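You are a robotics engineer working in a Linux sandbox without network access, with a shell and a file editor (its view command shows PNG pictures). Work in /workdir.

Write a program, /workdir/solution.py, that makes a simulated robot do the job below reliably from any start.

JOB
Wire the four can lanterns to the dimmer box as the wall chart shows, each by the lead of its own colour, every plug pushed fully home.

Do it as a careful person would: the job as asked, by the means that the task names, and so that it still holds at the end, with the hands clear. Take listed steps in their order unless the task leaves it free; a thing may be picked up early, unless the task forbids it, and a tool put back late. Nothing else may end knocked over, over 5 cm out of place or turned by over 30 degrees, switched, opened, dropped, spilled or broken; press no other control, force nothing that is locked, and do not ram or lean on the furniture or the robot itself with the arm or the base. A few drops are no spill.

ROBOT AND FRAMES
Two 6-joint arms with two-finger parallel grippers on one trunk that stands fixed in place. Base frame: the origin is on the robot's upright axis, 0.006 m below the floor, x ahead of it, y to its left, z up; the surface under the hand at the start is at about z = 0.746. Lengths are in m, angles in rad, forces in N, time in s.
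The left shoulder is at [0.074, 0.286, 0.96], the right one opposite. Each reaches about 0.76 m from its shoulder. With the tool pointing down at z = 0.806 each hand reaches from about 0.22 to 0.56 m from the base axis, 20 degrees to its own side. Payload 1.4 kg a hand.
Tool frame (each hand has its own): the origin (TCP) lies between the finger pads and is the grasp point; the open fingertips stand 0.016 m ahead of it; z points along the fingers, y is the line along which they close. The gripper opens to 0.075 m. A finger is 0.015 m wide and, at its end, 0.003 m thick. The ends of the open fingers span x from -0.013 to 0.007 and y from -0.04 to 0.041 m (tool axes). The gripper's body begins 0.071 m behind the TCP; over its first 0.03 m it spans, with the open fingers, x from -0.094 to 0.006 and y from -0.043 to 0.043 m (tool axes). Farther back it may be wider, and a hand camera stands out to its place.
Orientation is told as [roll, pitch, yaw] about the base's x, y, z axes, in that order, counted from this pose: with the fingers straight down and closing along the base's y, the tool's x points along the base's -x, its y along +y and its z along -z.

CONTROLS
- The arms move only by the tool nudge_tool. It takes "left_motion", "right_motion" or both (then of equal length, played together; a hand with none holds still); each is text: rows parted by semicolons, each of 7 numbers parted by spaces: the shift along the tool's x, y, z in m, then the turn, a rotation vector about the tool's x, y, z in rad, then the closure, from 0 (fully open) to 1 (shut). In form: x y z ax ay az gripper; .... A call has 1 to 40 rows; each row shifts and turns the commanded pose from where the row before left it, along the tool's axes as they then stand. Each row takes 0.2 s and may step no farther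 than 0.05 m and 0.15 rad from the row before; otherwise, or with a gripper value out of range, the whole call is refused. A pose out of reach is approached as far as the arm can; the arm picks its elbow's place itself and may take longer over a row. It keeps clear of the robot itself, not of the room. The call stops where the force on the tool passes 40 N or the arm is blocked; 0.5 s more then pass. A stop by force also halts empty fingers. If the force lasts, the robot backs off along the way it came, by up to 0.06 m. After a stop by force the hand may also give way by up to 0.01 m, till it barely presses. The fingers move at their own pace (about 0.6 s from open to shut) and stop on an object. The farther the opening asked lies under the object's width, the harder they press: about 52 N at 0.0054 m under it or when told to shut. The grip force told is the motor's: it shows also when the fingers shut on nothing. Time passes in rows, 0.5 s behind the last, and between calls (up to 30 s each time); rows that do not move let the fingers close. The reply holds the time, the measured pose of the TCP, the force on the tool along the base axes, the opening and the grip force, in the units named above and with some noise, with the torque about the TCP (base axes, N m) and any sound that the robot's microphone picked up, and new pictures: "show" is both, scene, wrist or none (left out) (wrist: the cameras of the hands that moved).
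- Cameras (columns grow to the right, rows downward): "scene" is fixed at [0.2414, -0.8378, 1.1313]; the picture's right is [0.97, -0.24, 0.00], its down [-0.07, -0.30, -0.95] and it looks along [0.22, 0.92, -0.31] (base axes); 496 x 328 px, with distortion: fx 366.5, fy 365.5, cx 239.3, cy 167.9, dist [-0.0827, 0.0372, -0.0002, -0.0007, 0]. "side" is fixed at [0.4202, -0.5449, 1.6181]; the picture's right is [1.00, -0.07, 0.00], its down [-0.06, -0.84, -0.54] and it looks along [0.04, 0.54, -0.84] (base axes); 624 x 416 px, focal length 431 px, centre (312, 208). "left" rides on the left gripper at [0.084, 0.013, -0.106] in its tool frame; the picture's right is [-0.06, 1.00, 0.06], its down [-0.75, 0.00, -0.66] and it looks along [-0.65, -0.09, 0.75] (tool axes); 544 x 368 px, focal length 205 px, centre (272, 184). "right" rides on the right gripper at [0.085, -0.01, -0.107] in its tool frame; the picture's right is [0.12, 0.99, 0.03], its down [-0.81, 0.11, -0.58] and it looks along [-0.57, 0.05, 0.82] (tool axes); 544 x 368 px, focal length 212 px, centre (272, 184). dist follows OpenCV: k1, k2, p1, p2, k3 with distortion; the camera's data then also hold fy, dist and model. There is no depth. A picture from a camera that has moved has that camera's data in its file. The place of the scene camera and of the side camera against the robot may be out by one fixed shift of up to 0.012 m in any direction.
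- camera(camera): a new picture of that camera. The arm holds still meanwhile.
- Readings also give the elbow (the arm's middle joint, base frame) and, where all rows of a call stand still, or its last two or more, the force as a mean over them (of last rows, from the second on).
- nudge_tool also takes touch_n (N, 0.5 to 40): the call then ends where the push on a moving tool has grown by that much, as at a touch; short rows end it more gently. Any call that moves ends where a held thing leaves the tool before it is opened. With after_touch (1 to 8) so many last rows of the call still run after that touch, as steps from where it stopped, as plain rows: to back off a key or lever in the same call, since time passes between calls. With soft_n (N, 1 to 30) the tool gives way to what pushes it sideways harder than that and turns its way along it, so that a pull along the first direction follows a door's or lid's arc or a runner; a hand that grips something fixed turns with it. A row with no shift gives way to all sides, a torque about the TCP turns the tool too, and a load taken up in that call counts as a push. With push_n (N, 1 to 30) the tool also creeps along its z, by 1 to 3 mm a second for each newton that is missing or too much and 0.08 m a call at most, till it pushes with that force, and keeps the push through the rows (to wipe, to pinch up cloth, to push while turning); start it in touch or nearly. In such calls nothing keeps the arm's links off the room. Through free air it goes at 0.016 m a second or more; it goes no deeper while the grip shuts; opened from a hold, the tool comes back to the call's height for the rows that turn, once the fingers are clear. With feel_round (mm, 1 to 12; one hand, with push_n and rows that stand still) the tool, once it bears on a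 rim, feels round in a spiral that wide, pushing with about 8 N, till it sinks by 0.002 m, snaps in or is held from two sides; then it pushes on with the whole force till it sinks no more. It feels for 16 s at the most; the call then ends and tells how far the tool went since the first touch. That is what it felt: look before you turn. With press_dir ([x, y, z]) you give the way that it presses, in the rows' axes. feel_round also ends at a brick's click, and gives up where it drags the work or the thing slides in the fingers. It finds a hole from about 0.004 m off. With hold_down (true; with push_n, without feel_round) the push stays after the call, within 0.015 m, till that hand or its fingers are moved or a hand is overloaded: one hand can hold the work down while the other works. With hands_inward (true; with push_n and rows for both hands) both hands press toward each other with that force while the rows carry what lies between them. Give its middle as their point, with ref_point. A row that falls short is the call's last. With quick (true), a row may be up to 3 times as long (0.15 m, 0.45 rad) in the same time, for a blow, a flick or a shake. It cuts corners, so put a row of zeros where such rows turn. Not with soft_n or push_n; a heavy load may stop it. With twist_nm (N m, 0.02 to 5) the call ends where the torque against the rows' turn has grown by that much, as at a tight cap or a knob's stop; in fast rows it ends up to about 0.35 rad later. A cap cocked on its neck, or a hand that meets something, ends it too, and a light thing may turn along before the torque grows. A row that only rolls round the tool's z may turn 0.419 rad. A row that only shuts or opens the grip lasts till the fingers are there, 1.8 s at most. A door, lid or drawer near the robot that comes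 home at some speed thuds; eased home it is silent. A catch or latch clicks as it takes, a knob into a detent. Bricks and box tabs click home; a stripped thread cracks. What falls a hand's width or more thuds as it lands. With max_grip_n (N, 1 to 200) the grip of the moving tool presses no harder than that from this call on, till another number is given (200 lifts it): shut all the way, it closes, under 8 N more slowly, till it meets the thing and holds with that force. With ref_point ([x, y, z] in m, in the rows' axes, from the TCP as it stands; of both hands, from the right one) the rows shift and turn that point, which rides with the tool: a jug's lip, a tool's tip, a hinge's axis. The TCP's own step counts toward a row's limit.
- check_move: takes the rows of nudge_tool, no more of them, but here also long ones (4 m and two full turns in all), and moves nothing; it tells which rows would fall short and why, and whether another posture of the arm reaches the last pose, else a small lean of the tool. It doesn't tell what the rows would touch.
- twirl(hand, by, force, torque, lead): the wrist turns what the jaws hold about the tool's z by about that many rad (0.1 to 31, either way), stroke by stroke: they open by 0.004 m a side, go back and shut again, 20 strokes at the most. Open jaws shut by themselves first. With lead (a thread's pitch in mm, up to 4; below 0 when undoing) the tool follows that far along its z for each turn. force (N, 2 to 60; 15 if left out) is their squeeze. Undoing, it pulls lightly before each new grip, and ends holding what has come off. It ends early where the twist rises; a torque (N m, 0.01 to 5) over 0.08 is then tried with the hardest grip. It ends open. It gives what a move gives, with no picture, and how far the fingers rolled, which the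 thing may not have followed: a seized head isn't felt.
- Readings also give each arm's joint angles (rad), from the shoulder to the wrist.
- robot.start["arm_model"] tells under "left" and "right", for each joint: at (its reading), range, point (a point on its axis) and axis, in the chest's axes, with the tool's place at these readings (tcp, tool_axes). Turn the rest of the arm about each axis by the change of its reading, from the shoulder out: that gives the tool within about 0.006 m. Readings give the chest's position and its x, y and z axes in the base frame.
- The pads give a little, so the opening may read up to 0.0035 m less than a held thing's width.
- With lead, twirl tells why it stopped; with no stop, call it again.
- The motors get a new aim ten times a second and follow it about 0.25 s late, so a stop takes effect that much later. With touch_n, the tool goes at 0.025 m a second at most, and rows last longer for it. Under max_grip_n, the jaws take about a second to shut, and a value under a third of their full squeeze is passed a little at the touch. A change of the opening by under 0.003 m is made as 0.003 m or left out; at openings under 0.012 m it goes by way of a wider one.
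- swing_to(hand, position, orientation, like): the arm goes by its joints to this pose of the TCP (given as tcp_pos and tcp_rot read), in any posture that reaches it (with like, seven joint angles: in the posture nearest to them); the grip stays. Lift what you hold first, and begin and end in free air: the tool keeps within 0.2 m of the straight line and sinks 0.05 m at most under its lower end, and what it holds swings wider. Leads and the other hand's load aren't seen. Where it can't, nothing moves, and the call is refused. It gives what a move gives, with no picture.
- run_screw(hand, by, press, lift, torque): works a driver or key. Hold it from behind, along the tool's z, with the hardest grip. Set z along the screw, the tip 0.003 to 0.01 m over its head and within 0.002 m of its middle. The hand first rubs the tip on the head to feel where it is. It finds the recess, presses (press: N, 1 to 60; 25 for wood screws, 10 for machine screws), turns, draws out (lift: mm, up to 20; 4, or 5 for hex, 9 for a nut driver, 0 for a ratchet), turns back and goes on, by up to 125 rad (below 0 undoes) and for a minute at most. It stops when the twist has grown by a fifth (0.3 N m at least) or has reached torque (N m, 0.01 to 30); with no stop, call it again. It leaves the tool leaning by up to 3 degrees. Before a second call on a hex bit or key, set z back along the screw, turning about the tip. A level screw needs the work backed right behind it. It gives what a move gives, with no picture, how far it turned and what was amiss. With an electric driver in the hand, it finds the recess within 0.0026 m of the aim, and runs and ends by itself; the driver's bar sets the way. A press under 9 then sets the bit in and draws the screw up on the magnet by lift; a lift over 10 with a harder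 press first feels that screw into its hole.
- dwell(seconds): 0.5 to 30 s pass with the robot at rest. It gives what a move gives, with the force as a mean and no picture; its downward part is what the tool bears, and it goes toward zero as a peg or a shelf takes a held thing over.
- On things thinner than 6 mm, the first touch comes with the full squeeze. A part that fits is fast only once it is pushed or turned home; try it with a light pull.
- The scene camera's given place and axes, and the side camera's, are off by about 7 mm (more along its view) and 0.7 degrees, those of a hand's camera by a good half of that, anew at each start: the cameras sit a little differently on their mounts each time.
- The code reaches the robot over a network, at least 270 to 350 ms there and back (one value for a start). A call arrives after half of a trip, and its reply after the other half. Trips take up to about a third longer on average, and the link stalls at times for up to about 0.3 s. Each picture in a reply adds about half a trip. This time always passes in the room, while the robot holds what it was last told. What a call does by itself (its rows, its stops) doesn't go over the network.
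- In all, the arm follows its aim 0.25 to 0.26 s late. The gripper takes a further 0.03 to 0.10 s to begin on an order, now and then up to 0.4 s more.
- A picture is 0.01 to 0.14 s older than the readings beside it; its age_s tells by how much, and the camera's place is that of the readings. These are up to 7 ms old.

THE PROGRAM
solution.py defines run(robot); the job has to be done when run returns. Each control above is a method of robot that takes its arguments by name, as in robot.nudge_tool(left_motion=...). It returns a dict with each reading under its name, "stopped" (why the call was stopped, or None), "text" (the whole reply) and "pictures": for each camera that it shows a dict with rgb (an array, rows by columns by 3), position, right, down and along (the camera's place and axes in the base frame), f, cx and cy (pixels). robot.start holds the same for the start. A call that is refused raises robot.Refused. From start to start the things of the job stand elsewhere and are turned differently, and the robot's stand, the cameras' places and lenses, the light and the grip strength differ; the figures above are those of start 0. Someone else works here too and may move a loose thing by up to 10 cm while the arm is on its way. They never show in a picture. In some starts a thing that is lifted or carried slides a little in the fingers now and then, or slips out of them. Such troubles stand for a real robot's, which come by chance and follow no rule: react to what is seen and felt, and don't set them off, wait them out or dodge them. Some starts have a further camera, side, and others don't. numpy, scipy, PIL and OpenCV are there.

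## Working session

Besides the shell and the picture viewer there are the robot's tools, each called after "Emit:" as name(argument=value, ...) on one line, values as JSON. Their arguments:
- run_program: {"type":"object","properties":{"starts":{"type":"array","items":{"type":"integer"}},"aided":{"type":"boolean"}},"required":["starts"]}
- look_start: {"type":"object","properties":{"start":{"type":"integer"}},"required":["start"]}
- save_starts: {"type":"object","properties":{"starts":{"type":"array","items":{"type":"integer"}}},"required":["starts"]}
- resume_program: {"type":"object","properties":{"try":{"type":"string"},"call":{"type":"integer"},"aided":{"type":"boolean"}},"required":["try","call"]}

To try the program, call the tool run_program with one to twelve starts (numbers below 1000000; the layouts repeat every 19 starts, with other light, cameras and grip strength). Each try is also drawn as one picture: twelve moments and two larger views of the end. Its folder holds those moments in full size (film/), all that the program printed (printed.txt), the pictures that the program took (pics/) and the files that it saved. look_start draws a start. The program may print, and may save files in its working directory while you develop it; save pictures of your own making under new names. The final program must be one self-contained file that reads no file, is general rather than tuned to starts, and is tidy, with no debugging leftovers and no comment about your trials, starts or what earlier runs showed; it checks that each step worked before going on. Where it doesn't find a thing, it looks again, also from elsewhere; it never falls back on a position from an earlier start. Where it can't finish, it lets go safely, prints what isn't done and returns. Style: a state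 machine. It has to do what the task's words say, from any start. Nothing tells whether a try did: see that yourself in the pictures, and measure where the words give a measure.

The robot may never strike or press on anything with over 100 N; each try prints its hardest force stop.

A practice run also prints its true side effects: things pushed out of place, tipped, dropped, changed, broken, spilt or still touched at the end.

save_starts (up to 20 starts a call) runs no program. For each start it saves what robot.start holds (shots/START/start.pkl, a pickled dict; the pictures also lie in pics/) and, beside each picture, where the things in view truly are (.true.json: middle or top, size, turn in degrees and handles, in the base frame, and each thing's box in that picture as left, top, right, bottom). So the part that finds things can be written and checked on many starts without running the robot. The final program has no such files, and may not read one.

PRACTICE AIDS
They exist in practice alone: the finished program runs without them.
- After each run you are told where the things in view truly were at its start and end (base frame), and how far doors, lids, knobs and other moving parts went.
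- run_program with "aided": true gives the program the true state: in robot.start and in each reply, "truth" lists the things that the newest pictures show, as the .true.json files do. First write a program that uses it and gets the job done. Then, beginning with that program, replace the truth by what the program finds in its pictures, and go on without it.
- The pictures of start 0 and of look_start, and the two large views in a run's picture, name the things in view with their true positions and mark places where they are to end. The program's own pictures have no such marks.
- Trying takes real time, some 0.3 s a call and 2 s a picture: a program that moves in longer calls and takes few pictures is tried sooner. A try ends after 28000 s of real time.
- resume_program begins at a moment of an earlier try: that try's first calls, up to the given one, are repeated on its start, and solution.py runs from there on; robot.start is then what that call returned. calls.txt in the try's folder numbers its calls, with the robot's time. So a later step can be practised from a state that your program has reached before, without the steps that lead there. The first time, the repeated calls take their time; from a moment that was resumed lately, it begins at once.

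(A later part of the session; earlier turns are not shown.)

```bash
cd /workdir; cat src/p4_scene.py
```

```text
# ---------------------------------------------------------------- the scene, as the pictures tell it


class Plan:
    """A grid over the table top, seen from above."""

    LOW, HIGH = np.array([0.1, -0.62]), np.array([0.78, 0.62])

    def __init__(self, cell):
        self.cell = cell
        self.spots = np.moveaxis(np.mgrid[self.LOW[0]:self.HIGH[0]:cell, self.LOW[1]:self.HIGH[1]:cell, 0:1], 0, -1)[:, :, 0]

    def read(self, grid, points):
        return sample(grid, ((points[..., :2] - self.LOW) / self.cell)[..., ::-1])

    def cell_of(self, point):
        return length(self.spots - point).argmin()

    def ways_from(self, costs, point):
        """The least cost of getting from a point to each cell, and the cell before it on that way."""
        cells, flat = np.arange(costs.size).reshape(costs.shape)[1:-1, 1:-1].ravel(), costs.ravel()
        steps = np.array([(0, 1), (1, -1), (1, 0), (1, 1)])
        here, there = np.broadcast_arrays(cells[:, None], cells[:, None] + steps @ (costs.shape[1], 1))
        tolls = (flat[here] + flat[there]) / 2 * length(steps) * self.cell
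        graph = sparse.csr_matrix((tolls.ravel(), (here.ravel(), there.ravel())), (costs.size, costs.size))
        return sparse.csgraph.dijkstra(graph, directed=False, indices=self.cell_of(point), return_predecessors=True)

    def blend(self, views, images, hiddens, height):
        """The images laid on a level plane, each counting the more the nearer and steeper it looks."""
        spots, total, weights = (self.spots + height * Z).astype(np.float32), 0, 1e-6
        for view, image, hidden in zip(views, images, hiddens):
            pixels = view.project(spots)
            weight = sample(~hidden, pixels) * (0.1 * max(view.eye[2] - height, 0) / length(spots - view.eye) ** 3) ** 1.5
            total, weights = total + sample(image, pixels) * weight[..., None], weights + weight[..., None]
        return total / weights


Socket = namedtuple("Socket", "colour on_box")
SOCKETS = [Socket(colour, on_box) for colour in COLOURS for on_box in (False, True)]
LEAD_LENGTH, LEAD_STEP = 0.415, 0.004


class Scene:
    """Where everything is, and how each arm's readings differ from the truth."""

    def __init__(self, table):
        self.table, self.scale, self.chart = table, 1.0, {}
        self.rolls = {}  # the sockets that have been given their plugs, and how each plug was rolled
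        self.seated = []  # those that still hold them
        self.snapped = set()  # those in which they were heard to snap in
        self.shallow = {}  # those whose plugs are not home, and by how much
        self.offsets = {hand: np.zeros(6) for hand in HANDS}
        self.skews = {hand: np.zeros(3) for hand in HANDS}
        self.mounts, self.lanterns, self.box, self.plugs = {}, {}, None, []
        self.leads = {}  # points along each lead, from one plug to the other
        self.close_ups = []  # near views of plugs, since which nothing has been moved

    @property
    def standing(self):
        return [*([self.box] if self.box else []), *self.lanterns.values()]

    @property
    def pending(self):
        return [socket for socket in SOCKETS if socket not in self.seated]

    def sockets_for(self, thing):
        return [socket for socket in self.pending if socket.colour == thing.colour]

    def holder(self, socket):
        return self.box if socket.on_box else self.lanterns[socket.colour]

    def socket_pose(self, socket):
        return self.holder(socket).socket(self.chart[socket.colour])

    def plug_in(self, socket):
        """The plug as it sits in this socket when it is home."""
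        pose = self.socket_pose(socket) @ shift((Plug.PIN - Plug.TIP) * self.scale * X)
        plug = Plug(socket.colour, pose @ turn("x", wrap(4 * self.rolls.get(socket, 0)) / 4), self.scale)
        plug.known, plug.leeway = pose, NEARBY
        plug.rest, plug.up = plug.place[2] - self.table, plug.pose[:3, 2]
        return plug

    def obstacles(self, *without):
        """Everything on the table, but for these things and the plugs in these sockets."""
        seated = [self.plug_in(one) for one in self.seated if one not in without and self.holder(one) not in without]
        return [thing for thing in self.standing + self.plugs + seated if thing not in without]

    def with_lantern(self, colour, pose):
        """The scene as it would be with a lantern elsewhere, or without it."""
        other = copy.copy(self)
        other.lanterns = {key: one for key, one in self.lanterns.items() if key != colour}
        if pose is not None:
            other.lanterns[colour] = Lantern(colour, pose, self.scale)
        return other

    def span(self, colour):
        """How far a lead must reach from socket to socket, passing in front of what stands between them."""
        ends = np.array([apply(self.socket_pose(Socket(colour, end)), -0.05 * X)[:2] for end in (False, True)])
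        right, left = ends[np.argsort(ends[:, 1])]
        feet = np.vstack([apply(one.pose, one.footprint(0.004))[:, :2] for one in self.standing])
        front = np.interp(feet[:, 1], (right[1], left[1]), (right[0], left[0]), -1, -1)
        hull = cv2.convexHull(np.float32([*ends, *feet[feet[:, 0] < front]]))
        return cv2.arcLength(hull, True) - length(left - right)

    def havens(self):
        """Where the box's top must go for its feet to be off the leads under it; nothing if it is clear of them."""
        depth, width = np.multiply(Box.SOLIDS[0][:2], self.scale)
        x, y, _ = apply(np.linalg.inv(self.box.pose), self.other_leads(None)).T
        deep = (x + depth)[(abs(y) < width + 0.002) & (x < depth)].max(initial=0)
        return [] if deep < 0.004 or self.rolls else [Box("box", self.box.pose @ shift((deep + 0.032) * X), self.scale)]

    def plugs_of(self, colour):
        return [one for one in self.obstacles() if isinstance(one, Plug) and one.colour == colour]

    def lead_from(self, thing):
        """The points of a thing's lead, beginning at its own end."""
        lead = self.leads[thing.colour]
        return min(lead, lead[::-1], key=lambda points: length(points[0] - thing.end))

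    def other_leads(self, colour):
        return np.vstack([9 * X] + [lead for other, lead in self.leads.items() if other != colour])

    def loose_ends(self):
        """The loose plugs, and the last piece that is seen of each lead whose second plug was not found."""
        return self.plugs + [Piece(colour, shift(lead[-1]), self.scale, lead[-1])
                             for colour, lead in self.leads.items() if len(self.plugs_of(colour)) < 2
                             and any(socket.colour == colour and socket not in self.rolls for socket in SOCKETS)]

    def pieces(self, end):
        """Pieces of a lead, ever farther from one of its ends and pointing to it, and how far along each is."""
        lead = self.lead_from(end)
        for i in range(5, len(lead) - 25, 3):
            place, (x, y, _) = np.maximum(lead[i], (-1, -1, self.table + Piece.REST)), lead[i - 2] - lead[i + 2]
            yield Piece(end.colour, level(place, np.arctan2(y, x)), self.scale, lead[0]), i * LEAD_STEP

    def drape(self, plug, pose):
        """How a lead would about lie if this plug of it were brought to a pose."""
        lead = self.lead_from(plug)
        start, ways = apply(pose, -Plug.TAIL * X), np.array([-pose[:3, 0], unit(lead[-8:][0] - lead[-1])])
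        t = np.linspace(0, 1, int(LEAD_LENGTH / LEAD_STEP))[:, None]
        for first, second in np.arange(0.05, 0.35, 0.02)[:, None, None] * ways:
            curve = start + (lead[-1] - start) * t * t * (3 - 2 * t) + 3 * t * (1 - t) * ((1 - t) * first + t * second)
            if length(np.diff(curve, axis=0)).sum() > LEAD_LENGTH * self.scale:
                break
        return curve

    def set_camera(self, view):
        view.mount = spin(self.skews[view.hand], 0.014 * Z) @ self.mounts[view.hand]
        view.tool, view.pivots, view.axes = chain(view.hand, view.joints + self.offsets[view.hand] + view.play)
        view.pose = view.tool @ view.mount
        return view

    def hidden(self, view, thing=None):
        """The pixels in which the thing, or else the table, is covered by the hand, by what stands or by a lead."""
        nearer, covered = self.standing, view.robot_mask()
        if isinstance(thing, Plug):
            sight = np.linspace(view.eye, thing.place, 60)[:-3]
            nearer = [other for other in nearer if other.distance(sight).min() < 0.01]
            covered |= view.coloured & ~widen(view.masks[thing.colour], 1)
        elif thing:
            far = length(thing.place - view.eye)
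            nearer = [other for other in nearer if other.colour != thing.colour and length(other.place - view.eye) < far]
        return covered | widen(view.cover(hull for other in nearer for hull in other.hulls()), 1)

    def adjust(self, sightings, calibrate=False, play=0.004, rounds=4):
        """Fits the things, and if asked the arms, the table and the scale too, to the sightings."""
        views, things = [list(dict.fromkeys(part)) for part in zip(*[(s.view, s.thing) for s in sightings])]
        blocks, size = {}, 0
        for key, count in [(key, 6) for key in views + things] + [(hand, 9) for hand in HANDS] + [("room", 2)]:
            blocks[key], size = slice(size, size + count), size + count
        free = size if calibrate else size - 20
        for _ in range(rounds):
            rows, errors = [], []

            def expect(key, error, noise):
                rows.append(np.zeros((len(error), size)))
                rows[-1][:, blocks[key]] = np.diag(1 / np.broadcast_to(noise, len(error)))
                errors.append(np.divide(error, noise))

            for s in sightings:
                world, error = apply(s.thing.frame, s.points), s.errors()
                depth, across = s.view.depth(world)[:, None], s.normals @ s.view.pose[:3, :2].T
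                aside = (across * (world - s.view.eye)).sum(1, keepdims=True)
                pull = s.view.focal / depth * (across - aside / depth * s.view.pose[:3, 2])
                joints = -np.einsum("ijk,ik->ij", np.cross(s.view.axes, world[:, None] - s.view.pivots), pull)
                skew = -np.cross(world - apply(s.view.tool, 0.014 * Z), pull) @ s.view.tool[:3, :3]
                row = np.zeros((len(error), size))
                row[:, blocks[s.thing]] = np.hstack([pull, np.cross(world - s.thing.place, pull)])
                row[:, blocks[s.view]] = joints
                row[:, blocks[s.view.hand]] = np.hstack([joints, skew])
                row[:, -1] = (pull * (world - s.thing.place)).sum(1)
                weight = 1 / np.hypot(s.noise, error / 2)
                rows.append(row * weight[:, None])
                errors.append(error * weight)
            for thing in things:
                expect(thing, *thing.doubt(self.table))
                rows[-1][2, -2] = -1 / thing.GIVE[0]
            for view in views:
                expect(view, -view.play, play)
            for hand in HANDS:
                expect(hand, -np.r_[self.offsets[hand], self.skews[hand]], np.repeat([0.015, 0.035, 0.006], 3))
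            expect("room", [0, 1 - self.scale], [0.01, 0.03])

            step = np.zeros(size)
            matrix = np.vstack(rows)[:, :free]
            step[:free] = np.linalg.solve(matrix.T @ matrix, matrix.T @ np.concatenate(errors))
            self.table, self.scale = self.table + step[-2], self.scale + step[-1]
            for hand in HANDS:
                self.offsets[hand] += step[blocks[hand]][:6]
                self.skews[hand] += step[blocks[hand]][6:]
            for thing in things:
                move = step[blocks[thing]]
                thing.pose, thing.scale = shift(move[:3]) @ spin(move[3:], thing.place) @ thing.pose, self.scale
            for view in views:
                view.play += step[blocks[view]]
                self.set_camera(view)

    def refine(self, views, things, reaches, **options):
        """Looks for the things' edges and marks ever more narrowly, fits them, and tells what was seen."""
        for reach in reaches:
            sightings = [s for view in views for thing in things
                         for s in thing.sightings(view, reach, self.hidden(view, thing))]
            if not sightings:
                break
            self.adjust(sightings, **options)
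        return sightings

    def spot_lantern(self, colour, views):
        """The sightings of a can that stands where the most views show one of this colour."""
        middle = np.mean(Lantern.PAINT) * Z
        spots = [(view, place - 0.024 * unit((view.eye - place) * (1, 1, 0)), pixel, area) for view in views
                 for place, pixel, area in view.blobs(view.masks[colour], self.table + middle[2], 0.012)
                 if 0.0016 < area < 0.01 and (Plan.LOW < place[:2]).all() and (place[:2] < Plan.HIGH).all()]
        if not spots:
            return []
        groups = [[other for other in spots if length(other[1] - spot[1]) < 0.07] for spot in spots]
        group = max(groups, key=lambda some: sum(spot[3] for spot in some))
        place = np.average([spot[1] for spot in group], 0, [spot[3] ** 3 for spot in group]) - middle
        can = Can(colour, shift(place), self.scale)
        return [Sighting.of_points(view, can, [middle + 0.024 * unit((view.eye - place) * (1, 1, 0))], [pixel], 2.5)
                for view, _, pixel, _ in group]

    def faced(self, lantern, views, trust):
        """A lantern's pose, turned so that its base's edges and its socket's ring or plug agree with the views."""
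        headings = np.radians(np.arange(-180, 180, 2.0))
        frames = level(lantern.place, headings) @ np.diag([self.scale] * 3 + [1])
        points, normals = block_edges(np.array([0.04, 0.04, 0.0285]))
        edges = apply(frames, points + 0.0315 * Z)
        alongs = np.cross(normals[:, 0], normals[:, 1]) @ frames[:, :3, :3].transpose(0, 2, 1)
        circle = np.array([(0, np.cos(a), np.sin(a)) for a in np.arange(12) * np.pi / 6])
        rings = apply(frames, Lantern.RING.middle + np.vstack([circle * r for r in (0.002, 0.009, 0.0165)]))
        plugs = apply(frames, Lantern.RING.middle - 0.014 * X + CORNERS * (0.008, 0.003, 0.003))
        ring_score, edge_score, edge_count = trust * np.cos(headings - lantern.heading), 0, 10
        for view in views:
            shown = ~(self.hidden(view, lantern) | widen(view.cover(lantern.hulls()[1:]), 1))
            clear, light = shown & ~widen(view.coloured, 2), np.log(view.grey + 10)
            pixels = view.project(rings)
            hole, ring, face = sample(light, pixels).reshape(-1, 3, 12).transpose(1, 0, 2)
            contrast = np.minimum(np.percentile(ring - face, 30, axis=1), 2 * (ring - hole).mean(1))
            facing = -(unit(view.eye - rings[:, 0]) * frames[:, :3, 0]).sum(1)
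            ring_score += (sample(clear, pixels).mean(1) > 0.85) * (facing - 0.25).clip(0) * (contrast - 0.08).clip(-0.08)
            if Socket(lantern.colour, False) in self.rolls:
                ring_score += 0.3 * (facing > 0) * sample(shown & view.masks[lantern.colour], view.project(plugs)).mean(1) ** 2
            pixels = view.project(edges)
            across = unit(view.project(edges + alongs * 0.001) - pixels)[..., ::-1] * (1.5, -1.5)
            eyes = apply(np.linalg.inv(frames), view.eye)[:, None] - points - 0.0315 * Z
            seen = (np.einsum("jkl,ijl->ijk", normals, eyes).max(2) > 0) & (sample(clear, pixels) > 0.9) & view.inside(pixels)
            edge_score += (seen * abs(sample(light, pixels + across) - sample(light, pixels - across)).clip(0, 0.3)).sum(1)
            edge_count += seen.sum(1)
        edge_score /= edge_count
        return level(lantern.place, headings[np.argmax(ring_score + edge_score / (edge_score.max() + 1e-6))])

    def spot_box(self, views):
        """The box's pose, found by the row of digits on its top; None if they are not seen."""
        plan = Plan(0.002)
        ink = [1 - view.grey / (ndimage.grey_closing(view.grey, 9) + 1) for view in views]
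        hiddens = [view.robot_mask() | widen(view.coloured, 3) for view in views]
        picture = plan.blend(views, [np.dstack([one, one]) for one in ink], hiddens, self.table + Box.HEIGHT * self.scale)
        picture = picture[..., 0].astype(np.float32)
        spots, best, pose = (plan.spots[:81, :81] - plan.spots[40, 40]) / self.scale, 0.4, None
        shade = np.prod([digit_print(n, ((2.5 - n) * Box.PITCH - spots[..., 1]) / 0.0238, spots[..., 0] / 0.0238)
                         for n in STROKES], 0)
        strip = (abs(spots[..., 0]) < 0.02) & (abs(spots[..., 1]) < 0.075)
        print_ = ndimage.gaussian_filter(1 - shade, 0.8)
        print_ = unit(((print_ - print_[strip].mean()) * strip).ravel()).reshape(strip.shape)
        for heading in np.radians(np.arange(-111, 112, 3)):
            pixels = (apply(turn("z", -heading), spots * self.scale) / plan.cell + 40)[..., 1::-1]
            turned, flat = sample(print_, pixels), sample(strip, pixels)
            match, mean, power = (cv2.filter2D(image, -1, kernel) for image, kernel in
                                  ((picture, turned), (picture, flat), (picture ** 2, flat)))
            likeness = match / np.sqrt((power - mean ** 2 / flat.sum()).clip(0) + 0.5)
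            if likeness.max() > best:
                best, place = likeness.max(), plan.spots.reshape(-1, 3)[likeness.argmax()] + self.table * Z
                pose = level(place, heading) @ shift(0.0289 * self.scale * X)
        return pose

    def spot_plugs(self, views):
        """Finds the plugs that lie on the table."""
        plan = Plan(0.001)
        images = [np.dstack([view.masks[colour] for colour in COLOURS]) for view in views]
        coloured = [one.hulls()[-1] for one in (*self.lanterns.values(), *map(self.plug_in, self.seated))]
        hiddens = [self.hidden(view) | widen(view.cover(coloured), 4) for view in views]
        maps = plan.blend(views, images, hiddens, self.table + Plug.REST)
        maps /= 1 - 0.8 * (maps.sum(2, keepdims=True) - maps)
        inner = [(x, y, 0) for x in np.linspace(-0.01, 0.01, 5) for y in (-0.0035, 0, 0.0035)]
        outer = [(x, y, 0) for x in np.linspace(-0.022, 0.014, 7) for y in (-0.011, 0.011)]
        tail = np.outer(np.linspace(-0.018, -0.03, 5), X)
        tries = level(np.array(list(itertools.product(*[np.arange(-3, 4) * 0.0015] * 2, [0])))[:, None],
                      np.radians(np.arange(0, 360, 6))).reshape(-1, 4, 4)
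        self.plugs = []
        for colour, grid in zip(COLOURS, np.moveaxis(maps, 2, 0)):
            grid = np.ascontiguousarray(grid, np.float32)
            mass, found = cv2.GaussianBlur(grid, (0, 0), 6), []
            for place in plan.spots[(mass > 0.42) & (mass == ndimage.maximum_filter(mass, 25))]:
                poses = shift(place + (self.table + Plug.REST) * Z) @ tries
                body, beside, behind, ahead = (plan.read(grid, apply(poses, part)).mean(1)
                                               for part in (inner, outer, tail, -tail))
                scores = body - 0.6 * beside + 0.3 * (behind - ahead)
                found.append((scores.max(), Plug(colour, poses[scores.argmax()], self.scale)))
            found.sort(key=lambda one: -one[0])
            loose = sum(socket.colour == colour for socket in self.pending)
            self.plugs += [plug for score, plug in found[:loose] if score > 0.7]
        self.refine(views, self.standing + self.plugs, (0.005, 0.003))
        for plug in self.plugs:
            if sum(plug.sense(view, self.hidden(view, plug)) for view in views + self.close_ups) < Plug.REVERSED:
                plug.pose = plug.pose @ turn("z", np.pi)

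    def trace_leads(self, views):
        """Follows each lead from plug to plug, or as far as it is seen, along where the views agree on it."""
        plan, heights = Plan(0.003), np.arange(0.002, 0.08, 0.006)
        spots, total, weights = np.float32(plan.spots + np.outer(self.table + heights, Z)[:, None, None]), 6, 2
        for view in views:
            traces, pixels = np.dstack(list(view.traces())), view.project(spots)
            cans = widen(view.cover(one.hulls()[1] for one in self.lanterns.values()), 4)
            gaps = ndimage.distance_transform_edt(~traces | cans[..., None], (1, 1, 9))
            gaps = np.minimum(gaps, np.where(self.hidden(view) | traces.any(2), 3, 5)[..., None])
            weight = sample(~view.robot_mask(), pixels)[..., None] / length(spots - view.eye)[..., None] ** 2
            total, weights = total + sample(gaps, pixels) * weight, weights + weight
        covered = np.min([one.distance(spots[0]) for one in self.standing], 0) < 0
        self.leads = {}
        for colour, misfit in zip(COLOURS, np.moveaxis(total / weights, 3, 0) + 4 * heights[:, None, None]):
            ends = [plug.end for plug in self.plugs_of(colour)]
            if not ends:
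                continue
            handled = any(socket.colour == colour for socket in self.rolls)
            costs, before = plan.ways_from(1 + misfit.min(0) ** 2 + 2 * handled * covered, ends[0])
            seen = (misfit.min(0) < 1.3).ravel() * (length(spots[0] - ends[0]).ravel() - 0.06 * costs.clip(0, 99))
            cells = [plan.cell_of(ends[1]) if ends[1:] else seen.argmax()]
            while before[cells[-1]] >= 0:
                cells.append(before[cells[-1]])
            levels = ndimage.median_filter(misfit.argmin(0).ravel()[cells], 9)
            way = ndimage.gaussian_filter1d(spots.reshape(len(heights), -1, 3)[levels, cells][::-1], 2, axis=0)
            along = np.cumsum(length(np.diff(way[:, :2], axis=0, prepend=way[:1, :2])))
            self.leads[colour] = np.transpose([np.interp(np.arange(0, along[-1] + LEAD_STEP, LEAD_STEP), along, part)
                                               for part in way.T])

    def survey(self, views):
        """Calibrates the arms and finds everything from scratch. Tells whether all that stands was found."""
        for view in views:
            self.set_camera(view)
        for _ in range(2):
            sightings = [self.spot_lantern(colour, views) for colour in COLOURS]
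            if not all(sightings):
                return False
            self.adjust(sum(sightings, []), calibrate=True, rounds=8)
        self.lanterns = {some[0].thing.colour: some[0].thing for some in sightings}
        self.refine(views, self.lanterns.values(), (0.012, 0.006), calibrate=True)
        pose = self.spot_box(views)
        if pose is None:
            return False
        self.box = Box("box", pose, self.scale)
        for colour, can in self.lanterns.items():
            self.lanterns[colour] = Lantern(colour, self.faced(can, views, 0.02), self.scale)
        self.refine(views, self.standing, (0.006,), calibrate=True)
        self.spot_plugs(views)
        return self.box.confirmed(self.refine(views, self.standing + self.plugs, (0.006, 0.004), calibrate=True))

    def track(self, views, loose):
        """Fits new views to what stands, letting the loose things shift a little, and tells what was seen."""
        for thing in self.standing:
            thing.expect(NEARBY if thing in loose else UNMOVED)
        return self.refine(views, self.standing, (0.01, 0.004))

    def support(self, views, thing, pose):
        """How well the views agree with a thing and its plugs if it is fitted from this pose on, and where it ends."""
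        thing.pose = pose
        for _ in range(2):
            self.track(views, [thing])
        parts = [thing, *(self.plug_in(socket) for socket in self.rolls if self.holder(socket) is thing)]
        sightings = [s for part in parts for view in views for s in part.sightings(view, 0.004, self.hidden(view, part))]
        return sum(len(part.agreed(sightings)) for part in parts) - sum(s.missed for s in sightings) / 2, thing.pose

    def other_pose(self, views, thing, lost):
        """Where a thing that is lost may stand instead, and which way a lantern may face."""
        if thing is self.box:
            return self.spot_box(views) if lost else None
        for found in self.spot_lantern(thing.colour, views)[:1] if lost else ():
            self.refine(views, [found.thing], (0.02, 0.012, 0.006), play=0.002)
            thing = Can(thing.colour, level(found.thing.place, thing.heading), self.scale)
        return self.faced(thing, views, 0.1)

    def update(self, views):
        """Follows what stands in new views, finding it anew if need be. Tells whether all is seen where it was."""
        before = np.array([thing.pose for thing in self.standing])
        sightings = self.track(views, self.standing)
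        lost = [thing for thing in self.standing if not thing.confirmed(sightings)]
        for thing, known in zip(self.standing, before):
            other = self.other_pose(views, thing, thing in lost)
            others = [other] if other is not None and apart(other, thing.pose, 0.01, 0.15) else []
            if others or apart(known, thing.pose, 0.003, 0.04):
                fits = [self.support(views, thing, pose) for pose in (thing.pose, *others)]
                _, thing.pose = max(fits, key=lambda fit: fit[0])
        return not (lost or apart(before, [thing.pose for thing in self.standing], 0.015, 0.12).any())

    def gaps(self, views):
        """How far each plug that was put into a socket stands out from home; infinite where it is gone."""
        plugs = {socket: self.plug_in(socket) for socket in self.rolls}
        sightings = self.refine(views, [*self.standing, *plugs.values()], (0.007, 0.003))
        return {socket: np.inf if plug.missing(sightings, 13, 0.3)
                else -apply(np.linalg.inv(self.plug_in(socket).pose), plug.place)[0] for socket, plug in plugs.items()}

    def held_plug(self, view, colour, expected):
        """How much higher and more pitched than expected the held plug is; None if it is not there."""
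        frame = view.tool @ expected
        eye = apply(np.linalg.inv(frame), view.eye)
        heights = np.arange(-0.03, 0.03, 0.0002)
        rises, pitches = np.mgrid[-0.008:0.008:0.0002, -0.4:0.4:0.01]
        poses = shift(rises[..., None] * Z) @ turn("y", pitches)
        corners = apply(poses, list(itertools.product((-1, 1), [0], (-1, 1))) * Plug.HALF * self.scale) - eye
        outline = eye[2] - eye[0] * corners[..., 2] / corners[..., 0]
        score = -0.4 * np.log1p((pitches / 0.05) ** 2) - 0.2 * np.log1p((rises / 0.002) ** 2)
        can = view.cover(self.lanterns[colour].hulls()[1:])
        for side, edge, half, share in ((1, outline.max(-1), 0.003, 50), (-1, outline.min(-1), 0.005, 75)):
            columns = np.linspace(-half, half, 11) + side * Plug.HALF[0] * eye[1] / abs(eye[0])
            pixels = view.project(apply(frame, heights[:, None, None] * Z + columns[:, None] * Y))
            light = np.log(sample(view.image, pixels) + 12)
            tinge = np.tanh(sample(view.tinge(colour), pixels).clip(0) / 0.15)
            sharp = length(np.roll(light, 2, 0) - np.roll(light, -2, 0))
            ending = np.roll(tinge, 9 * side, 0) - np.roll(tinge, -9 * side, 0)
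            evidence = sharp / (ndimage.maximum_filter(sharp, (13, 1)) + 0.06) * (0.8 + 1.2 * ending)
            evidence[sample(can, pixels) > 0] = 1.3
            score += np.interp(edge, heights, np.percentile(evidence, share, axis=1))
        best = np.unravel_index(score.argmax(), score.shape)
        back = apply(frame @ poses[best], list(itertools.product([-0.012], (-0.003, 0, 0.003), (-0.003, 0, 0.003))))
        there = sample((view.tinge(colour) > 0.15) | view.coloured, view.project(back)).mean() > 0.6
        return (rises[best], pitches[best]) if there else None

    def socket_seen(self, view, socket, before):
        """The shift of a socket's mouth from where its holder's model has it; the one before if it is covered."""
        holder, pose = self.holder(socket), self.socket_pose(socket)
        mark = holder.marks(self.chart[socket.colour])[0]
        pixel, likeness = view.find_mark(mark, holder.frame, 0.003, self.hidden(view, holder) | widen(view.coloured, 1))
        if likeness < 0.72:
            return before
        ray = view.rays(pixel)
        return view.eye + ray * ((place_of(pose) - view.eye) @ pose[:3, 0]) / (ray @ pose[:3, 0]) - place_of(pose)
```

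```bash
cd /workdir; cat src/p2_vision.py src/p3_things.py
```

```text
# ---------------------------------------------------------------- pictures

# Each colour's direction in the plane of log chroma (degrees), its spread and its least strength.
HUES = {"red": (35, 22, 0.38), "yellow": (88, 20, 0.42), "green": (150, 32, 0.2), "blue": (-113, 30, 0.27)}
PALE = 0.2  # the least strength of any colour in glaring light

# The strokes of the digits in hundredths of their height, from their middle.
STROKES = {
    1: [[(-25, 26), (5, 43), (5, -43)], [(-26, -43), (33, -43)]],
    2: [[(-26, 24), (-19, 38), (1, 43), (20, 38), (26, 21), (18, 4), (-16, -22), (-26, -43), (29, -43)]],
    3: [[(-25, 26), (-18, 39), (1, 43), (18, 38), (25, 23), (18, 8), (-5, 1), (20, -4), (28, -22),
         (20, -39), (1, -44), (-19, -39), (-27, -26)]],
    4: [[(16, -44), (16, 43), (10, 43), (-32, -21), (34, -21)]],
}


def digit_print(number, across, up, serifs=True):
    """The brightness, 0 to 1, of a printed digit of height 1 at the given places."""
    spots = np.stack([across, up], -1)
    gap = np.full(across.shape, 9.0)
    for stroke in STROKES[number][:1 + serifs]:
        for a, b in itertools.pairwise(np.array(stroke) / 100):
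            part = np.clip((spots - a) @ (b - a) / ((b - a) @ (b - a)), 0, 1)
            gap = np.minimum(gap, length((spots - a - part[..., None] * (b - a)) * (0.85, 1.1)))
    return np.clip((gap - 0.065) / 0.04, 0, 1)


def disc(radius, across, up):
    return np.clip((radius - np.hypot(across, up)) / 0.0006 + 0.5, 0, 1)


def sample(image, pixels):
    """The image between its pixels; zero outside it."""
    grid = np.nan_to_num(pixels, nan=-9).astype(np.float32).reshape(-1, *pixels.shape[-2:])
    values = cv2.remap(image.astype(np.float32, copy=False), grid, None, cv2.INTER_LINEAR)
    return values.reshape(pixels.shape[:-1] + image.shape[2:])


def widen(mask, by):
    shape = cv2.getStructuringElement(cv2.MORPH_ELLIPSE, (2 * by + 1, 2 * by + 1))
    return cv2.dilate(mask.astype(np.uint8), shape) > 0


@dataclass
class Mark:
    """A print on a flat face of a thing: its middle, its axes, half its size and its brightness."""
    middle: np.ndarray
    across: np.ndarray
    up: np.ndarray
    half: float
    shade: object


class View:
    """A hand camera's picture, with the joint readings at which it was taken."""

    def __init__(self, picture, hand, joints, opening, other_arm):
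        self.hand, self.joints, self.opening, self.other_arm = hand, joints, opening, other_arm
        self.focal = picture["f"]
        self.centre = np.array([picture["cx"], picture["cy"]]) - 0.5
        self.pose = shift(picture["position"])
        self.pose[:3, :3] = np.transpose([picture["right"], picture["down"], picture["along"]])
        self.tool = forward(hand, joints)
        self.mount = np.linalg.inv(self.tool) @ self.pose
        self.play = np.zeros(6)

        image = cv2.GaussianBlur(picture["rgb"].astype(np.float32), (0, 0), 0.6)
        some = image.reshape(-1, 3)[::7]
        plain = some[(some.min(1) > np.maximum(90, 0.55 * some.max(1))) & (some.max(1) < 250)]
        self.image = image / np.median(unit(plain) * 3 ** 0.5, 0) if len(plain) > 200 else image
        self.grey = self.image.mean(2)
        r, g, b = np.moveaxis(np.log(self.image + 12), 2, 0)
        self.chroma = (r - g) / 2 ** 0.5 + 1j * (r + g - 2 * b) / 6 ** 0.5
        hue, strength = np.angle(self.chroma, deg=True), abs(self.chroma)
        self.masks = {colour: (abs(hue - middle) < spread)
                      & (strength > np.interp(self.grey, (15, 35, 110, 190), (1, least, least, PALE)))
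                      for colour, (middle, spread, least) in HUES.items()}
        self.coloured = np.any(list(self.masks.values()), 0)

    @property
    def eye(self):
        return place_of(self.pose)

    def tinge(self, colour):
        return (self.chroma * np.exp(-1j * np.radians(HUES[colour][0]))).real

    def traces(self):
        """For each colour, the pixels that have more of it than their surroundings, as a thin, pale lead has."""
        real, imaginary = (cv2.resize(ndimage.median_filter(part[::3, ::3], 7), part.shape[::-1])
                           for part in (self.chroma.real, self.chroma.imag))
        excess = (self.chroma - real - 1j * imaginary) * (np.hypot(real, imaginary) < 0.25)
        for middle, spread, _ in HUES.values():
            strength = abs(excess) * (abs(np.angle(excess, deg=True) - middle) < spread + 3)
            yield strength > np.maximum(np.interp(self.grey, (20, 120), (0.2, 0.065)),
                                        0.6 * ndimage.maximum_filter(strength, 5))

    def depth(self, points):
        return (points - self.eye) @ self.pose[:3, 2]

    def project(self, points):
        seen = (points - self.eye) @ self.pose[:3, :3]
        depth = np.where(seen[..., 2:] > 0.01, seen[..., 2:], np.nan)
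        return self.centre + self.focal * seen[..., :2] / depth

    def rays(self, pixels):
        flat = (np.asarray(pixels) - self.centre) / self.focal
        return flat @ self.pose[:3, :2].T + self.pose[:3, 2]

    def meet(self, pixels, height):
        """Where the pixels' rays come down to a height."""
        rays = self.rays(pixels)
        return self.eye + rays * (height - self.eye[2]) / np.minimum(rays[..., 2:], -1e-3)

    def inside(self, pixels, border=4):
        return ((pixels > border) & (pixels < np.subtract(self.grey.shape[::-1], border + 1))).all(-1)

    def cover(self, hulls):
        """The pixels that the given convex bodies cover."""
        mask = np.zeros(self.grey.shape, np.uint8)
        for points in hulls:
            pixels = self.project(points)
            pixels = pixels[np.isfinite(pixels[:, 0])]
            if len(pixels) > 2:
                cv2.fillConvexPoly(mask, cv2.convexHull(np.round(pixels).astype(np.int32)), 1)
        return mask > 0

    def robot_mask(self):
        """The pixels that the camera's own gripper or the other arm covers."""
        own = self.cover(apply(self.tool, hull) for hull in gripper_hulls(self.opening))
        return widen(own, 3) | widen(self.cover(self.other_arm), 4)

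    def blobs(self, mask, height, radius):
        """Place, pixel and area of the mask's parts that, if at this height, are thicker than the radius."""
        mask = cv2.morphologyEx(mask.astype(np.uint8), cv2.MORPH_CLOSE, np.ones((3, 3), np.uint8))
        mask = ndimage.binary_fill_holes(mask) & widen(mask, 2)
        pixels = np.moveaxis(np.indices(mask.shape)[::-1], 0, -1)
        size = np.clip(self.depth(self.meet(pixels, height)), 0.05, 1) / self.focal
        core = (ndimage.distance_transform_edt(mask) - 0.4) * size > radius
        if not core.any():
            return []
        labels, count = ndimage.label(mask & ((ndimage.distance_transform_edt(~core) - 1) * size < radius * 1.3))
        found = []
        for label in range(1, count + 1):
            part = pixels[labels == label]
            place = self.meet(part.mean(0), height)
            if self.inside(part, 0).all():
                found.append((place, part.mean(0), len(part) * (self.depth(place) / self.focal) ** 2
                              * self.depth(place) / length(place - self.eye)))
        return found

    def edge_normals(self, points, outward):
        sight = unit(points - self.eye)
        return unit(np.cross(sight, np.cross(outward, sight)) @ self.pose[:3, :2])

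    def find_dark_edges(self, start, normal, reach):
        """Where a dark face ends near each pixel, along its normal: which were found, and their pixels."""
        steps = np.arange(-reach - 1, reach + 1.1, 0.25)
        lines = start[:, None] + normal[:, None] * steps[:, None]
        light = np.mean([sample(self.grey, lines + normal[:, None, ::-1] * (by, -by)) for by in (-1.5, 0, 1.5)], 0)
        rise, steps = light[:, 8:] - light[:, :-8], steps[4:-4]
        peaks = rise == ndimage.maximum_filter(rise, (1, 3), mode="constant", cval=255)
        score = peaks * rise / (light[:, 8:] + 30) * (1 - 0.5 * (steps / reach) ** 2)
        return score.max(1) > 0.09, start + normal * steps[score.argmax(1), None]

    def find_colour_edges(self, colour, start, normal, reach):
        """Where a colour ends near each pixel, along its normal: which were found, and their pixels."""
        mask = cv2.morphologyEx(self.masks[colour].astype(np.uint8), cv2.MORPH_CLOSE, np.ones((3, 3)))
        steps = np.arange(-reach, reach + 0.1, 0.25)
        within = sample(mask, start[:, None] + normal[:, None] * steps[:, None]) > 0.5
        away = np.where(within[:, :-1] & ~within[:, 1:], abs(steps[:-1]), np.inf)
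        pixels = start + normal * steps[away.argmin(1), None]
        profile = sample(self.image, pixels[:, None] + normal[:, None] * np.linspace(-2.5, 2.5, 21)[:, None])
        inner, outer = profile[:, :3].mean(1), profile[:, -3:].mean(1)
        share = np.einsum("ijk,ik->ij", profile - outer[:, None], inner - outer)
        share = np.clip(share / (length(inner - outer)[:, None] ** 2 + 1), 0, 1)
        pixels += normal * (share.mean(1, keepdims=True) - 0.5) * 5.25
        return np.isfinite(away.min(1)), pixels

    def find_mark(self, mark, frame, reach, hidden):
        """The pixel of a mark's middle, looked for this far round where it should be, and how like it is."""
        middle = apply(frame, mark.middle)
        across, up = frame[:3, :3] @ mark.across, frame[:3, :3] @ mark.up
        if unit(self.eye - middle) @ np.cross(across, up) < 0.3 or not self.inside(self.project(middle), 8):
            return None, 0.0
        cell = 0.0005
        half, extra = int(mark.half / cell), int(reach / cell) + 1
        u, v = np.meshgrid(*[np.arange(-half - extra, half + extra + 1) * cell] * 2)
        pixels = self.project(middle + u[..., None] * across + v[..., None] * up)
        inner = np.s_[extra:-extra, extra:-extra]
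        blur = [0.8 / np.nanmean(length(np.diff(pixels, axis=axis))) for axis in (0, 1)]
        shade = ndimage.gaussian_filter(mark.shade(u[inner], v[inner]), blur).astype(np.float32)
        valid = (sample(~hidden, pixels) > 0.99).astype(np.float32)
        patch, flat = sample(self.grey, pixels) / 255 * valid, np.ones_like(shade)
        n, a, b, aa, bb, ab = (cv2.matchTemplate(image, kernel, cv2.TM_CCORR) for image, kernel in (
            (valid, flat), (patch, flat), (valid, shade), (patch ** 2, flat), (valid, shade ** 2), (patch, shade)))
        spread = (n * bb - b * b).clip(0)
        likeness = (n * ab - a * b) / np.sqrt((n * aa - a * a + (0.012 * n) ** 2).clip(0) * spread + 1)
        likeness *= spread > 0.3 * shade.var() * shade.size ** 2
        row, column = np.unravel_index(likeness.argmax(), likeness.shape)
        if min(row, column) == 0 or max(row, column) == 2 * extra:
            return None, 0.0
        fine = [(a - c) / (2 * (a - 2 * b + c) - 1e-9)
                for a, b, c in (likeness[row, column - 1:column + 2], likeness[row - 1:row + 2, column])]
        offset = (np.add((column, row), fine) - extra) * cell
        return self.project(middle + offset[0] * across + offset[1] * up), float(likeness[row, column])


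def true_mount(views):
    """The camera's pose on its hand, set right by where it sees the tips of the open fingers."""
    view = views[0]
    grey = np.max([np.where(other.coloured, 255, other.grey) for other in views], 0)
    tips = np.array([(0.004, side * (view.opening / 2 + 0.0015), 0.0137) for side in (-1, 1)])
    window = np.moveaxis(np.mgrid[-24:24:0.25, -24:24:0.25], 0, -1)
    seen = []
    for tip in tips:
        guess, root = view.project(apply(view.tool, [tip, tip * (1, 1.1, -1)]))
        patch, onward = sample(grey, guess + window), window @ unit(guess - root)
        labels, _ = ndimage.label(patch < (np.percentile(patch, 3) + np.median(patch)) / 2)
        finger = labels == np.bincount(labels[labels > 0], minlength=1).argmax()
        seen.append(guess + window[finger & (onward > onward[finger].max() - 0.02 * view.focal)].mean(0))
    rays = unit(view.rays(seen) @ view.tool[:3, :3])
    across = np.eye(3) - rays[:, :, None] * rays[:, None]
    error = np.linalg.solve(across.sum(0), np.einsum("ijk,ik->j", across, tips)) - place_of(view.mount)
    return shift(error if length(error) < 0.015 else 0 * error) @ view.mount


def chart_votes(view, table):
    """For each colour's lead on the wall chart, how like each digit the large figure in its row is."""
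    up, across = np.mgrid[table + 0.55:table + 0.05:-0.001, 0.5:-0.5:-0.001]
    pixels = view.project(np.stack([np.full(up.shape, 0.76), across, up], -1))
    grey = sample(view.grey, pixels)
    clear = sample(~view.robot_mask(), pixels) > 0.99
    ink = (grey < 0.62 * ndimage.grey_closing(grey, 21)) & (sample(view.coloured, pixels) < 0.5)
    _, labels, boxes, _ = cv2.connectedComponentsWithStats((ink | ~clear).astype(np.uint8))
    middles, heights = boxes[:, :2] + (boxes[:, 2:4] - 1) / 2, boxes[:, 3]
    u, v = np.meshgrid(np.linspace(-0.4, 0.4, 17), np.linspace(-0.5, 0.5, 21))
    prints = [ndimage.gaussian_filter(np.float32(1 - digit_print(number, u * 1.2, -v, serifs=False)), 1)
              for number in STROKES]
    votes = np.zeros((len(COLOURS), len(STROKES)))
    for row, colour in zip(votes, COLOURS):
        icons = widen(sample(view.masks[colour], pixels) > 0.3, 6).astype(np.uint8)
        _, parts, sizes, _ = cv2.connectedComponentsWithStats(icons)
        for part in np.flatnonzero((sizes[:, 2] > 2.2 * sizes[:, 3]) & (abs(sizes[:, 2] - 100) < 45)):
            left, span = sizes[part, 0], sizes[part, 2]
            aside = middles[:, 1] - np.polyval(np.polyfit(*np.nonzero(parts == part)[::-1], 1), middles[:, 0])
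            for label in np.flatnonzero((abs(aside) < 0.45 * heights) & (abs(heights / span - 0.55) < 0.17)
                                        & (abs((middles[:, 0] - left) / span - 2.3) < 0.7)):
                figure = sample(labels == label, middles[label] + np.dstack([u, v]) * heights[label])
                row += [max(0, cv2.matchTemplate(ndimage.gaussian_filter(figure, 1), one, cv2.TM_CCOEFF_NORMED)[0, 0] - 0.5)
                        for one in prints]
    return votes
# ---------------------------------------------------------------- the things on the table

ANYWHERE, NEARBY, UNMOVED = (0.02, 0.2), (0.004, 0.04), (0.0007, 0.007)  # how far a thing may be shifted and turned
MARK_NOISE, EDGE_NOISE = 0.3, 0.6  # in pixels


@dataclass
class Sighting:
    """Points of a thing, each seen to lie on the line through a pixel across a normal."""
    view: View
    thing: object
    points: np.ndarray
    pixels: np.ndarray
    normals: np.ndarray
    noise: float
    missed: int = 0  # how many more should have been seen

    @classmethod
    def of_points(cls, view, thing, points, pixels, noise, missed=0):
        return cls(view, thing, np.repeat(np.reshape(points, (-1, 3)), 2, 0),
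                   np.repeat(np.reshape(pixels, (-1, 2)), 2, 0), np.tile(np.eye(2), (len(points), 1)), noise, 2 * missed)

    def errors(self):
        seen = self.view.project(apply(self.thing.frame, self.points))
        return np.nan_to_num(((self.pixels - seen) * self.normals).sum(1))


def block_edges(half):
    """Points along the edges of a block, and for each the normals of the two faces that meet there."""
    points, normals = [], []
    for k, i, j in itertools.product(range(3), (-1, 1), (-1, 1)):
        along, first, second = np.roll(np.eye(3), -k, 0) * [[1], [i], [j]]
        for part in (-0.7, -0.25, 0.25, 0.7):
            points.append((along * part + first + second) * half)
            normals.append((first, second))
    return np.array(points), np.array(normals)


class Thing:
    """A rigid thing. Its x is the way that a plug is pushed in, its z is up; sizes are those at scale 1."""

    SOLIDS = ()  # upright prisms: half depth, half width, radius added all round, bottom, top
    REST = 0.0  # the height of its origin over the table
    GIVE = (0.0007, 0.008)  # how far its height and its tilt may differ from lying flat
    WIDTHS = (0, 0)  # between what openings the fingers stop on it
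    SQUEEZE = 200  # how hard they may press it

    def __init__(self, colour, pose, scale):
        self.colour, self.pose, self.scale = colour, pose, scale
        self.known, self.leeway = None, ANYWHERE  # its pose as earlier pictures had it, and how sure that is
        self.rest, self.up = self.REST * scale, Z

    def __str__(self):
        return f"{self.colour} {type(self).__name__.lower()}"

    @property
    def place(self):
        return place_of(self.pose)

    @property
    def heading(self):
        return heading_of(self.pose)

    @property
    def frame(self):
        return self.pose @ np.diag([self.scale] * 3 + [1])

    @property
    def whereabouts(self):
        return self.colour, *np.round(self.place[:2] / 0.04)

    def footprint(self, margin=0.0):
        """Points all round its foot, in its own axes."""
        depth, width = np.multiply(self.SOLIDS[0][:2], self.scale) + margin
        corners = [(depth * i, width * j, 0) for i, j in ((1, 1), (1, -1), (-1, -1), (-1, 1), (1, 1))]
        return np.vstack([np.linspace(a, b, 6, endpoint=False) for a, b in itertools.pairwise(corners)])

    def expect(self, leeway):
        self.known, self.leeway = self.pose, leeway

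    def socket(self, number):
        return self.pose @ shift(self.marks(number)[0].middle * self.scale)

    def hulls(self):
        round_about = np.exp(1j * (np.arange(16) + 0.5) * np.pi / 8)
        return [apply(self.frame, [(np.sign(a.real) * dx + r * a.real, np.sign(a.imag) * dy + r * a.imag, z)
                                   for a in round_about for z in (bottom, top)])
                for dx, dy, r, bottom, top in self.SOLIDS]

    def distance(self, points):
        local = apply(np.linalg.inv(self.frame), points)
        x, y, z = abs(local[..., 0]), abs(local[..., 1]), local[..., 2]
        least = np.inf
        for dx, dy, r, _, top in self.SOLIDS:
            least = np.minimum(least, corner_distance(corner_distance(x - dx, y - dy) - r, z - top))
        return least * self.scale

    def doubt(self, table):
        """The shift and turn to where it would be expected without pictures, and how sure each of them is."""
        known = self.pose if self.known is None else self.known
        (slide, swing), (sink, tilt) = self.leeway, self.GIVE
        return ([*(place_of(known) - self.place)[:2], table + self.rest - self.place[2],
                 *np.cross(self.pose[:3, 2], self.up)[:2], wrap(heading_of(known) - self.heading)],
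                [slide, slide, sink, tilt, tilt, swing])

    def agreed(self, sightings):
        """Those of its points that were seen where its model has them."""
        return [point for s in sightings if s.thing is self for point in s.points[abs(s.errors()) < 1.8]]

    def missing(self, sightings, enough, share):
        """Whether enough of its points were looked for, and less than this share of them was found."""
        sought = sum(len(s.points) + s.missed for s in sightings if s.thing is self)
        return sought >= enough and len(self.agreed(sightings)) < share * sought

    def confirmed(self, sightings):
        return not self.missing(sightings, 10, 0.55)

    def mark_sightings(self, view, marks, reach, hidden):
        points, pixels, missed = [], [], 0
        covered = widen(hidden, 4)
        for mark in marks:
            pixel, likeness = view.find_mark(mark, self.frame, reach, hidden)
            middle, normal = apply(self.frame, mark.middle), self.pose[:3, :3] @ np.cross(mark.across, mark.up)
            if likeness > 0.72:
                points.append(mark.middle)
                pixels.append(pixel)
            elif unit(view.eye - middle) @ normal > max(0.45, 1.6 * length(view.eye - middle)):
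                missed += view.inside(view.project(middle), 20) and sample(covered, view.project(middle[None]))[0] == 0
        return [Sighting.of_points(view, self, points, pixels, MARK_NOISE, missed)]

    def edge_sightings(self, view, points, outward, reach, hidden, dark=False):
        world = apply(self.frame, points)
        start, normals = view.project(world), view.edge_normals(world, outward @ self.pose[:3, :3].T)
        sought = view.inside(start) & (sample(hidden, start) < 0.5)
        if not sought.any():
            return []
        span = np.clip(reach * view.focal / view.depth(world).mean(), 3, 30)
        found, pixels = (view.find_dark_edges(start, normals, span) if dark
                         else view.find_colour_edges(self.colour, start, normals, span))
        sought &= ~found | (sample(hidden, pixels + 2 * normals) < 0.5) & view.inside(pixels)
        found &= sought
        missed = 0 if dark else (sought & ~found).sum()
        return [Sighting(view, self, points[found], pixels[found], normals[found], EDGE_NOISE, missed)]

    def outline(self, view, half, rounding, middle=0):
        """Points on the outline of a block with rounded edges, and the way outward at each."""
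        points, normals = block_edges(half - rounding)
        facing = np.einsum("ijk,ik->ij", normals, apply(np.linalg.inv(self.frame), view.eye) - middle - points)
        outward, seen = unit(np.einsum("ij,ijk->ik", abs(facing[:, ::-1]), normals)), facing.prod(1) < 0
        return (middle + points + outward * rounding)[seen], outward[seen]


def corner_distance(a, b):
    """The signed distance from a corner, given those from its two faces."""
    return np.where((a > 0) & (b > 0), np.sqrt(a * a + b * b), np.maximum(a, b))


class Can(Thing):
    """A lantern as long as it is not known which way it faces."""

    RADIUS, HEIGHT, PAINT = 0.0306, 0.167, (0.0632, 0.1637)
    SOLIDS = ((0.041, 0.041, 0, 0, 0.061), (0, 0, 0.0315, 0.061, HEIGHT))

    def sightings(self, view, reach, hidden):
        x, y, _ = apply(np.linalg.inv(self.frame), view.eye)
        edge = np.arccos(min(0.99, self.RADIUS / np.hypot(x, y)))
        low, high = self.PAINT
        spots = [(side * edge, z, 0) for side in (-1, 1) for z in np.linspace(low + 0.01, high - 0.01, 7)]
        spots += [(a * edge, z, up) for z, up in ((low, -1), (high, 1)) for a in np.linspace(-0.6, 0.6, 5)]
        angle, height, up = np.array(spots).T[..., None]
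        radial = np.cos(angle + np.arctan2(y, x)) * X + np.sin(angle + np.arctan2(y, x)) * Y
        return self.edge_sightings(view, radial * self.RADIUS + height * Z, np.where(up, up * Z, radial), reach, hidden)


class Lantern(Can):
    BASE, WEIGHT = np.array([0.041, 0.041, 0.029]), 10.5
    WIDTHS, SQUEEZE = (0.05, 0.068), 30
    RING = Mark(np.array([-0.041, 0, 0.0385]), -Y, Z, 0.016,
                lambda u, v: 0.5 + 0.5 * (disc(0.0118, u, v) - disc(0.0063, u, v) - disc(0.003, u, v)))

    def marks(self, _):
        return [self.RING]

    def sightings(self, view, reach, hidden):
        points, outward = self.outline(view, self.BASE, 0.002, 0.032 * Z)
        upper, covered = points[:, 2] > 0.015, hidden | widen(view.coloured | view.cover(self.hulls()[1:]), 2)
        return (super().sightings(view, reach, hidden)
                + self.edge_sightings(view, points[upper], outward[upper], reach, covered, dark=True)
                + self.mark_sightings(view, [self.RING], reach, hidden | widen(view.coloured, 1)))


class Box(Thing):
    HEIGHT, PITCH = 0.077, 0.03655
    SOLIDS = ((0.048, 0.082, 0, 0, HEIGHT),)
    GIVE = (0.0015, 0.02)

    def __str__(self):
        return "dimmer box"

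    def marks(self, number):
        """An outlet's hole, the digit over it and the digit on the top."""
        y = (2.5 - number) * self.PITCH
        return [Mark(np.array([-0.048, y, 0.0383]), -Y, Z, 0.008, lambda u, v: 1 - disc(0.003, u, v)),
                Mark(np.array([-0.048, y, 0.0614]), -Y, Z, 0.012,
                     lambda u, v: digit_print(number, u / 0.0196, v / 0.0196)),
                Mark(np.array([-0.0289, y, self.HEIGHT]), -Y, X, 0.0155,
                     lambda u, v: digit_print(number, u / 0.0238, v / 0.0238))]

    def sightings(self, view, reach, hidden):
        marks = [mark for number in STROKES for mark in self.marks(number)]
        return self.mark_sightings(view, marks, reach, hidden | widen(view.coloured, 1))

    def confirmed(self, sightings):
        """Whether each of its digits was seen in its place, and more than once."""
        digits = Counter(y for _, y, z in self.agreed(sightings)[::2] if z > 0.05)
        return sum(count > 1 for count in digits.values()) == len(STROKES)


class Plug(Thing):
    HALF, ROUNDING = np.array([0.0128, 0.0059, 0.0059]), 0.0012
    TIP, TAIL, PIN = 0.0228, 0.0228, 0.009
    SOLIDS = ((TAIL, 0.006, 0, -0.006, 0.006),)
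    REST = 0.006
    GIVE = (0.0008, 0.05)
    WIDTHS = (0.008, 0.0175)
    ON_EDGE = 0.014  # from this width on it is held by two edges
    REVERSED = -6  # below this sense it lies the other way round

    @property
    def end(self):
        """Where its lead ends."""
        return apply(self.frame, -self.TAIL * X)

    def sightings(self, view, reach, hidden):
        return self.edge_sightings(view, *self.outline(view, self.HALF, self.ROUNDING), reach, hidden)

    def sense(self, view, hidden):
        """Above zero if the view shows its colour at its tail and not at its pin, the more so the nearer it is."""
        along = np.array([-0.021, -0.019, -0.017, 0.017, 0.019, 0.021])
        pixels = view.project(apply(self.frame, np.outer(along, X)))
        body = view.cover([apply(self.frame, CORNERS * self.HALF)])
        votes = -np.sign(along) * (sample(view.masks[self.colour], pixels) - 0.4)
        return votes @ sample(~(hidden | widen(body, 1)), pixels) / length(self.place - view.eye) ** 2


class Piece(Thing):
    """A short piece of a lead. Its origin is as high as a plug's, so that the same grips fit."""

    SOLIDS = ((0.01, 0.002, 0, -0.006, 0),)
    REST = Plug.REST
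    WIDTHS, SQUEEZE = (0.0006, 0.0048), 15

    def __init__(self, colour, pose, scale, end):
        super().__init__(colour, pose, scale)
        self.end = end
```

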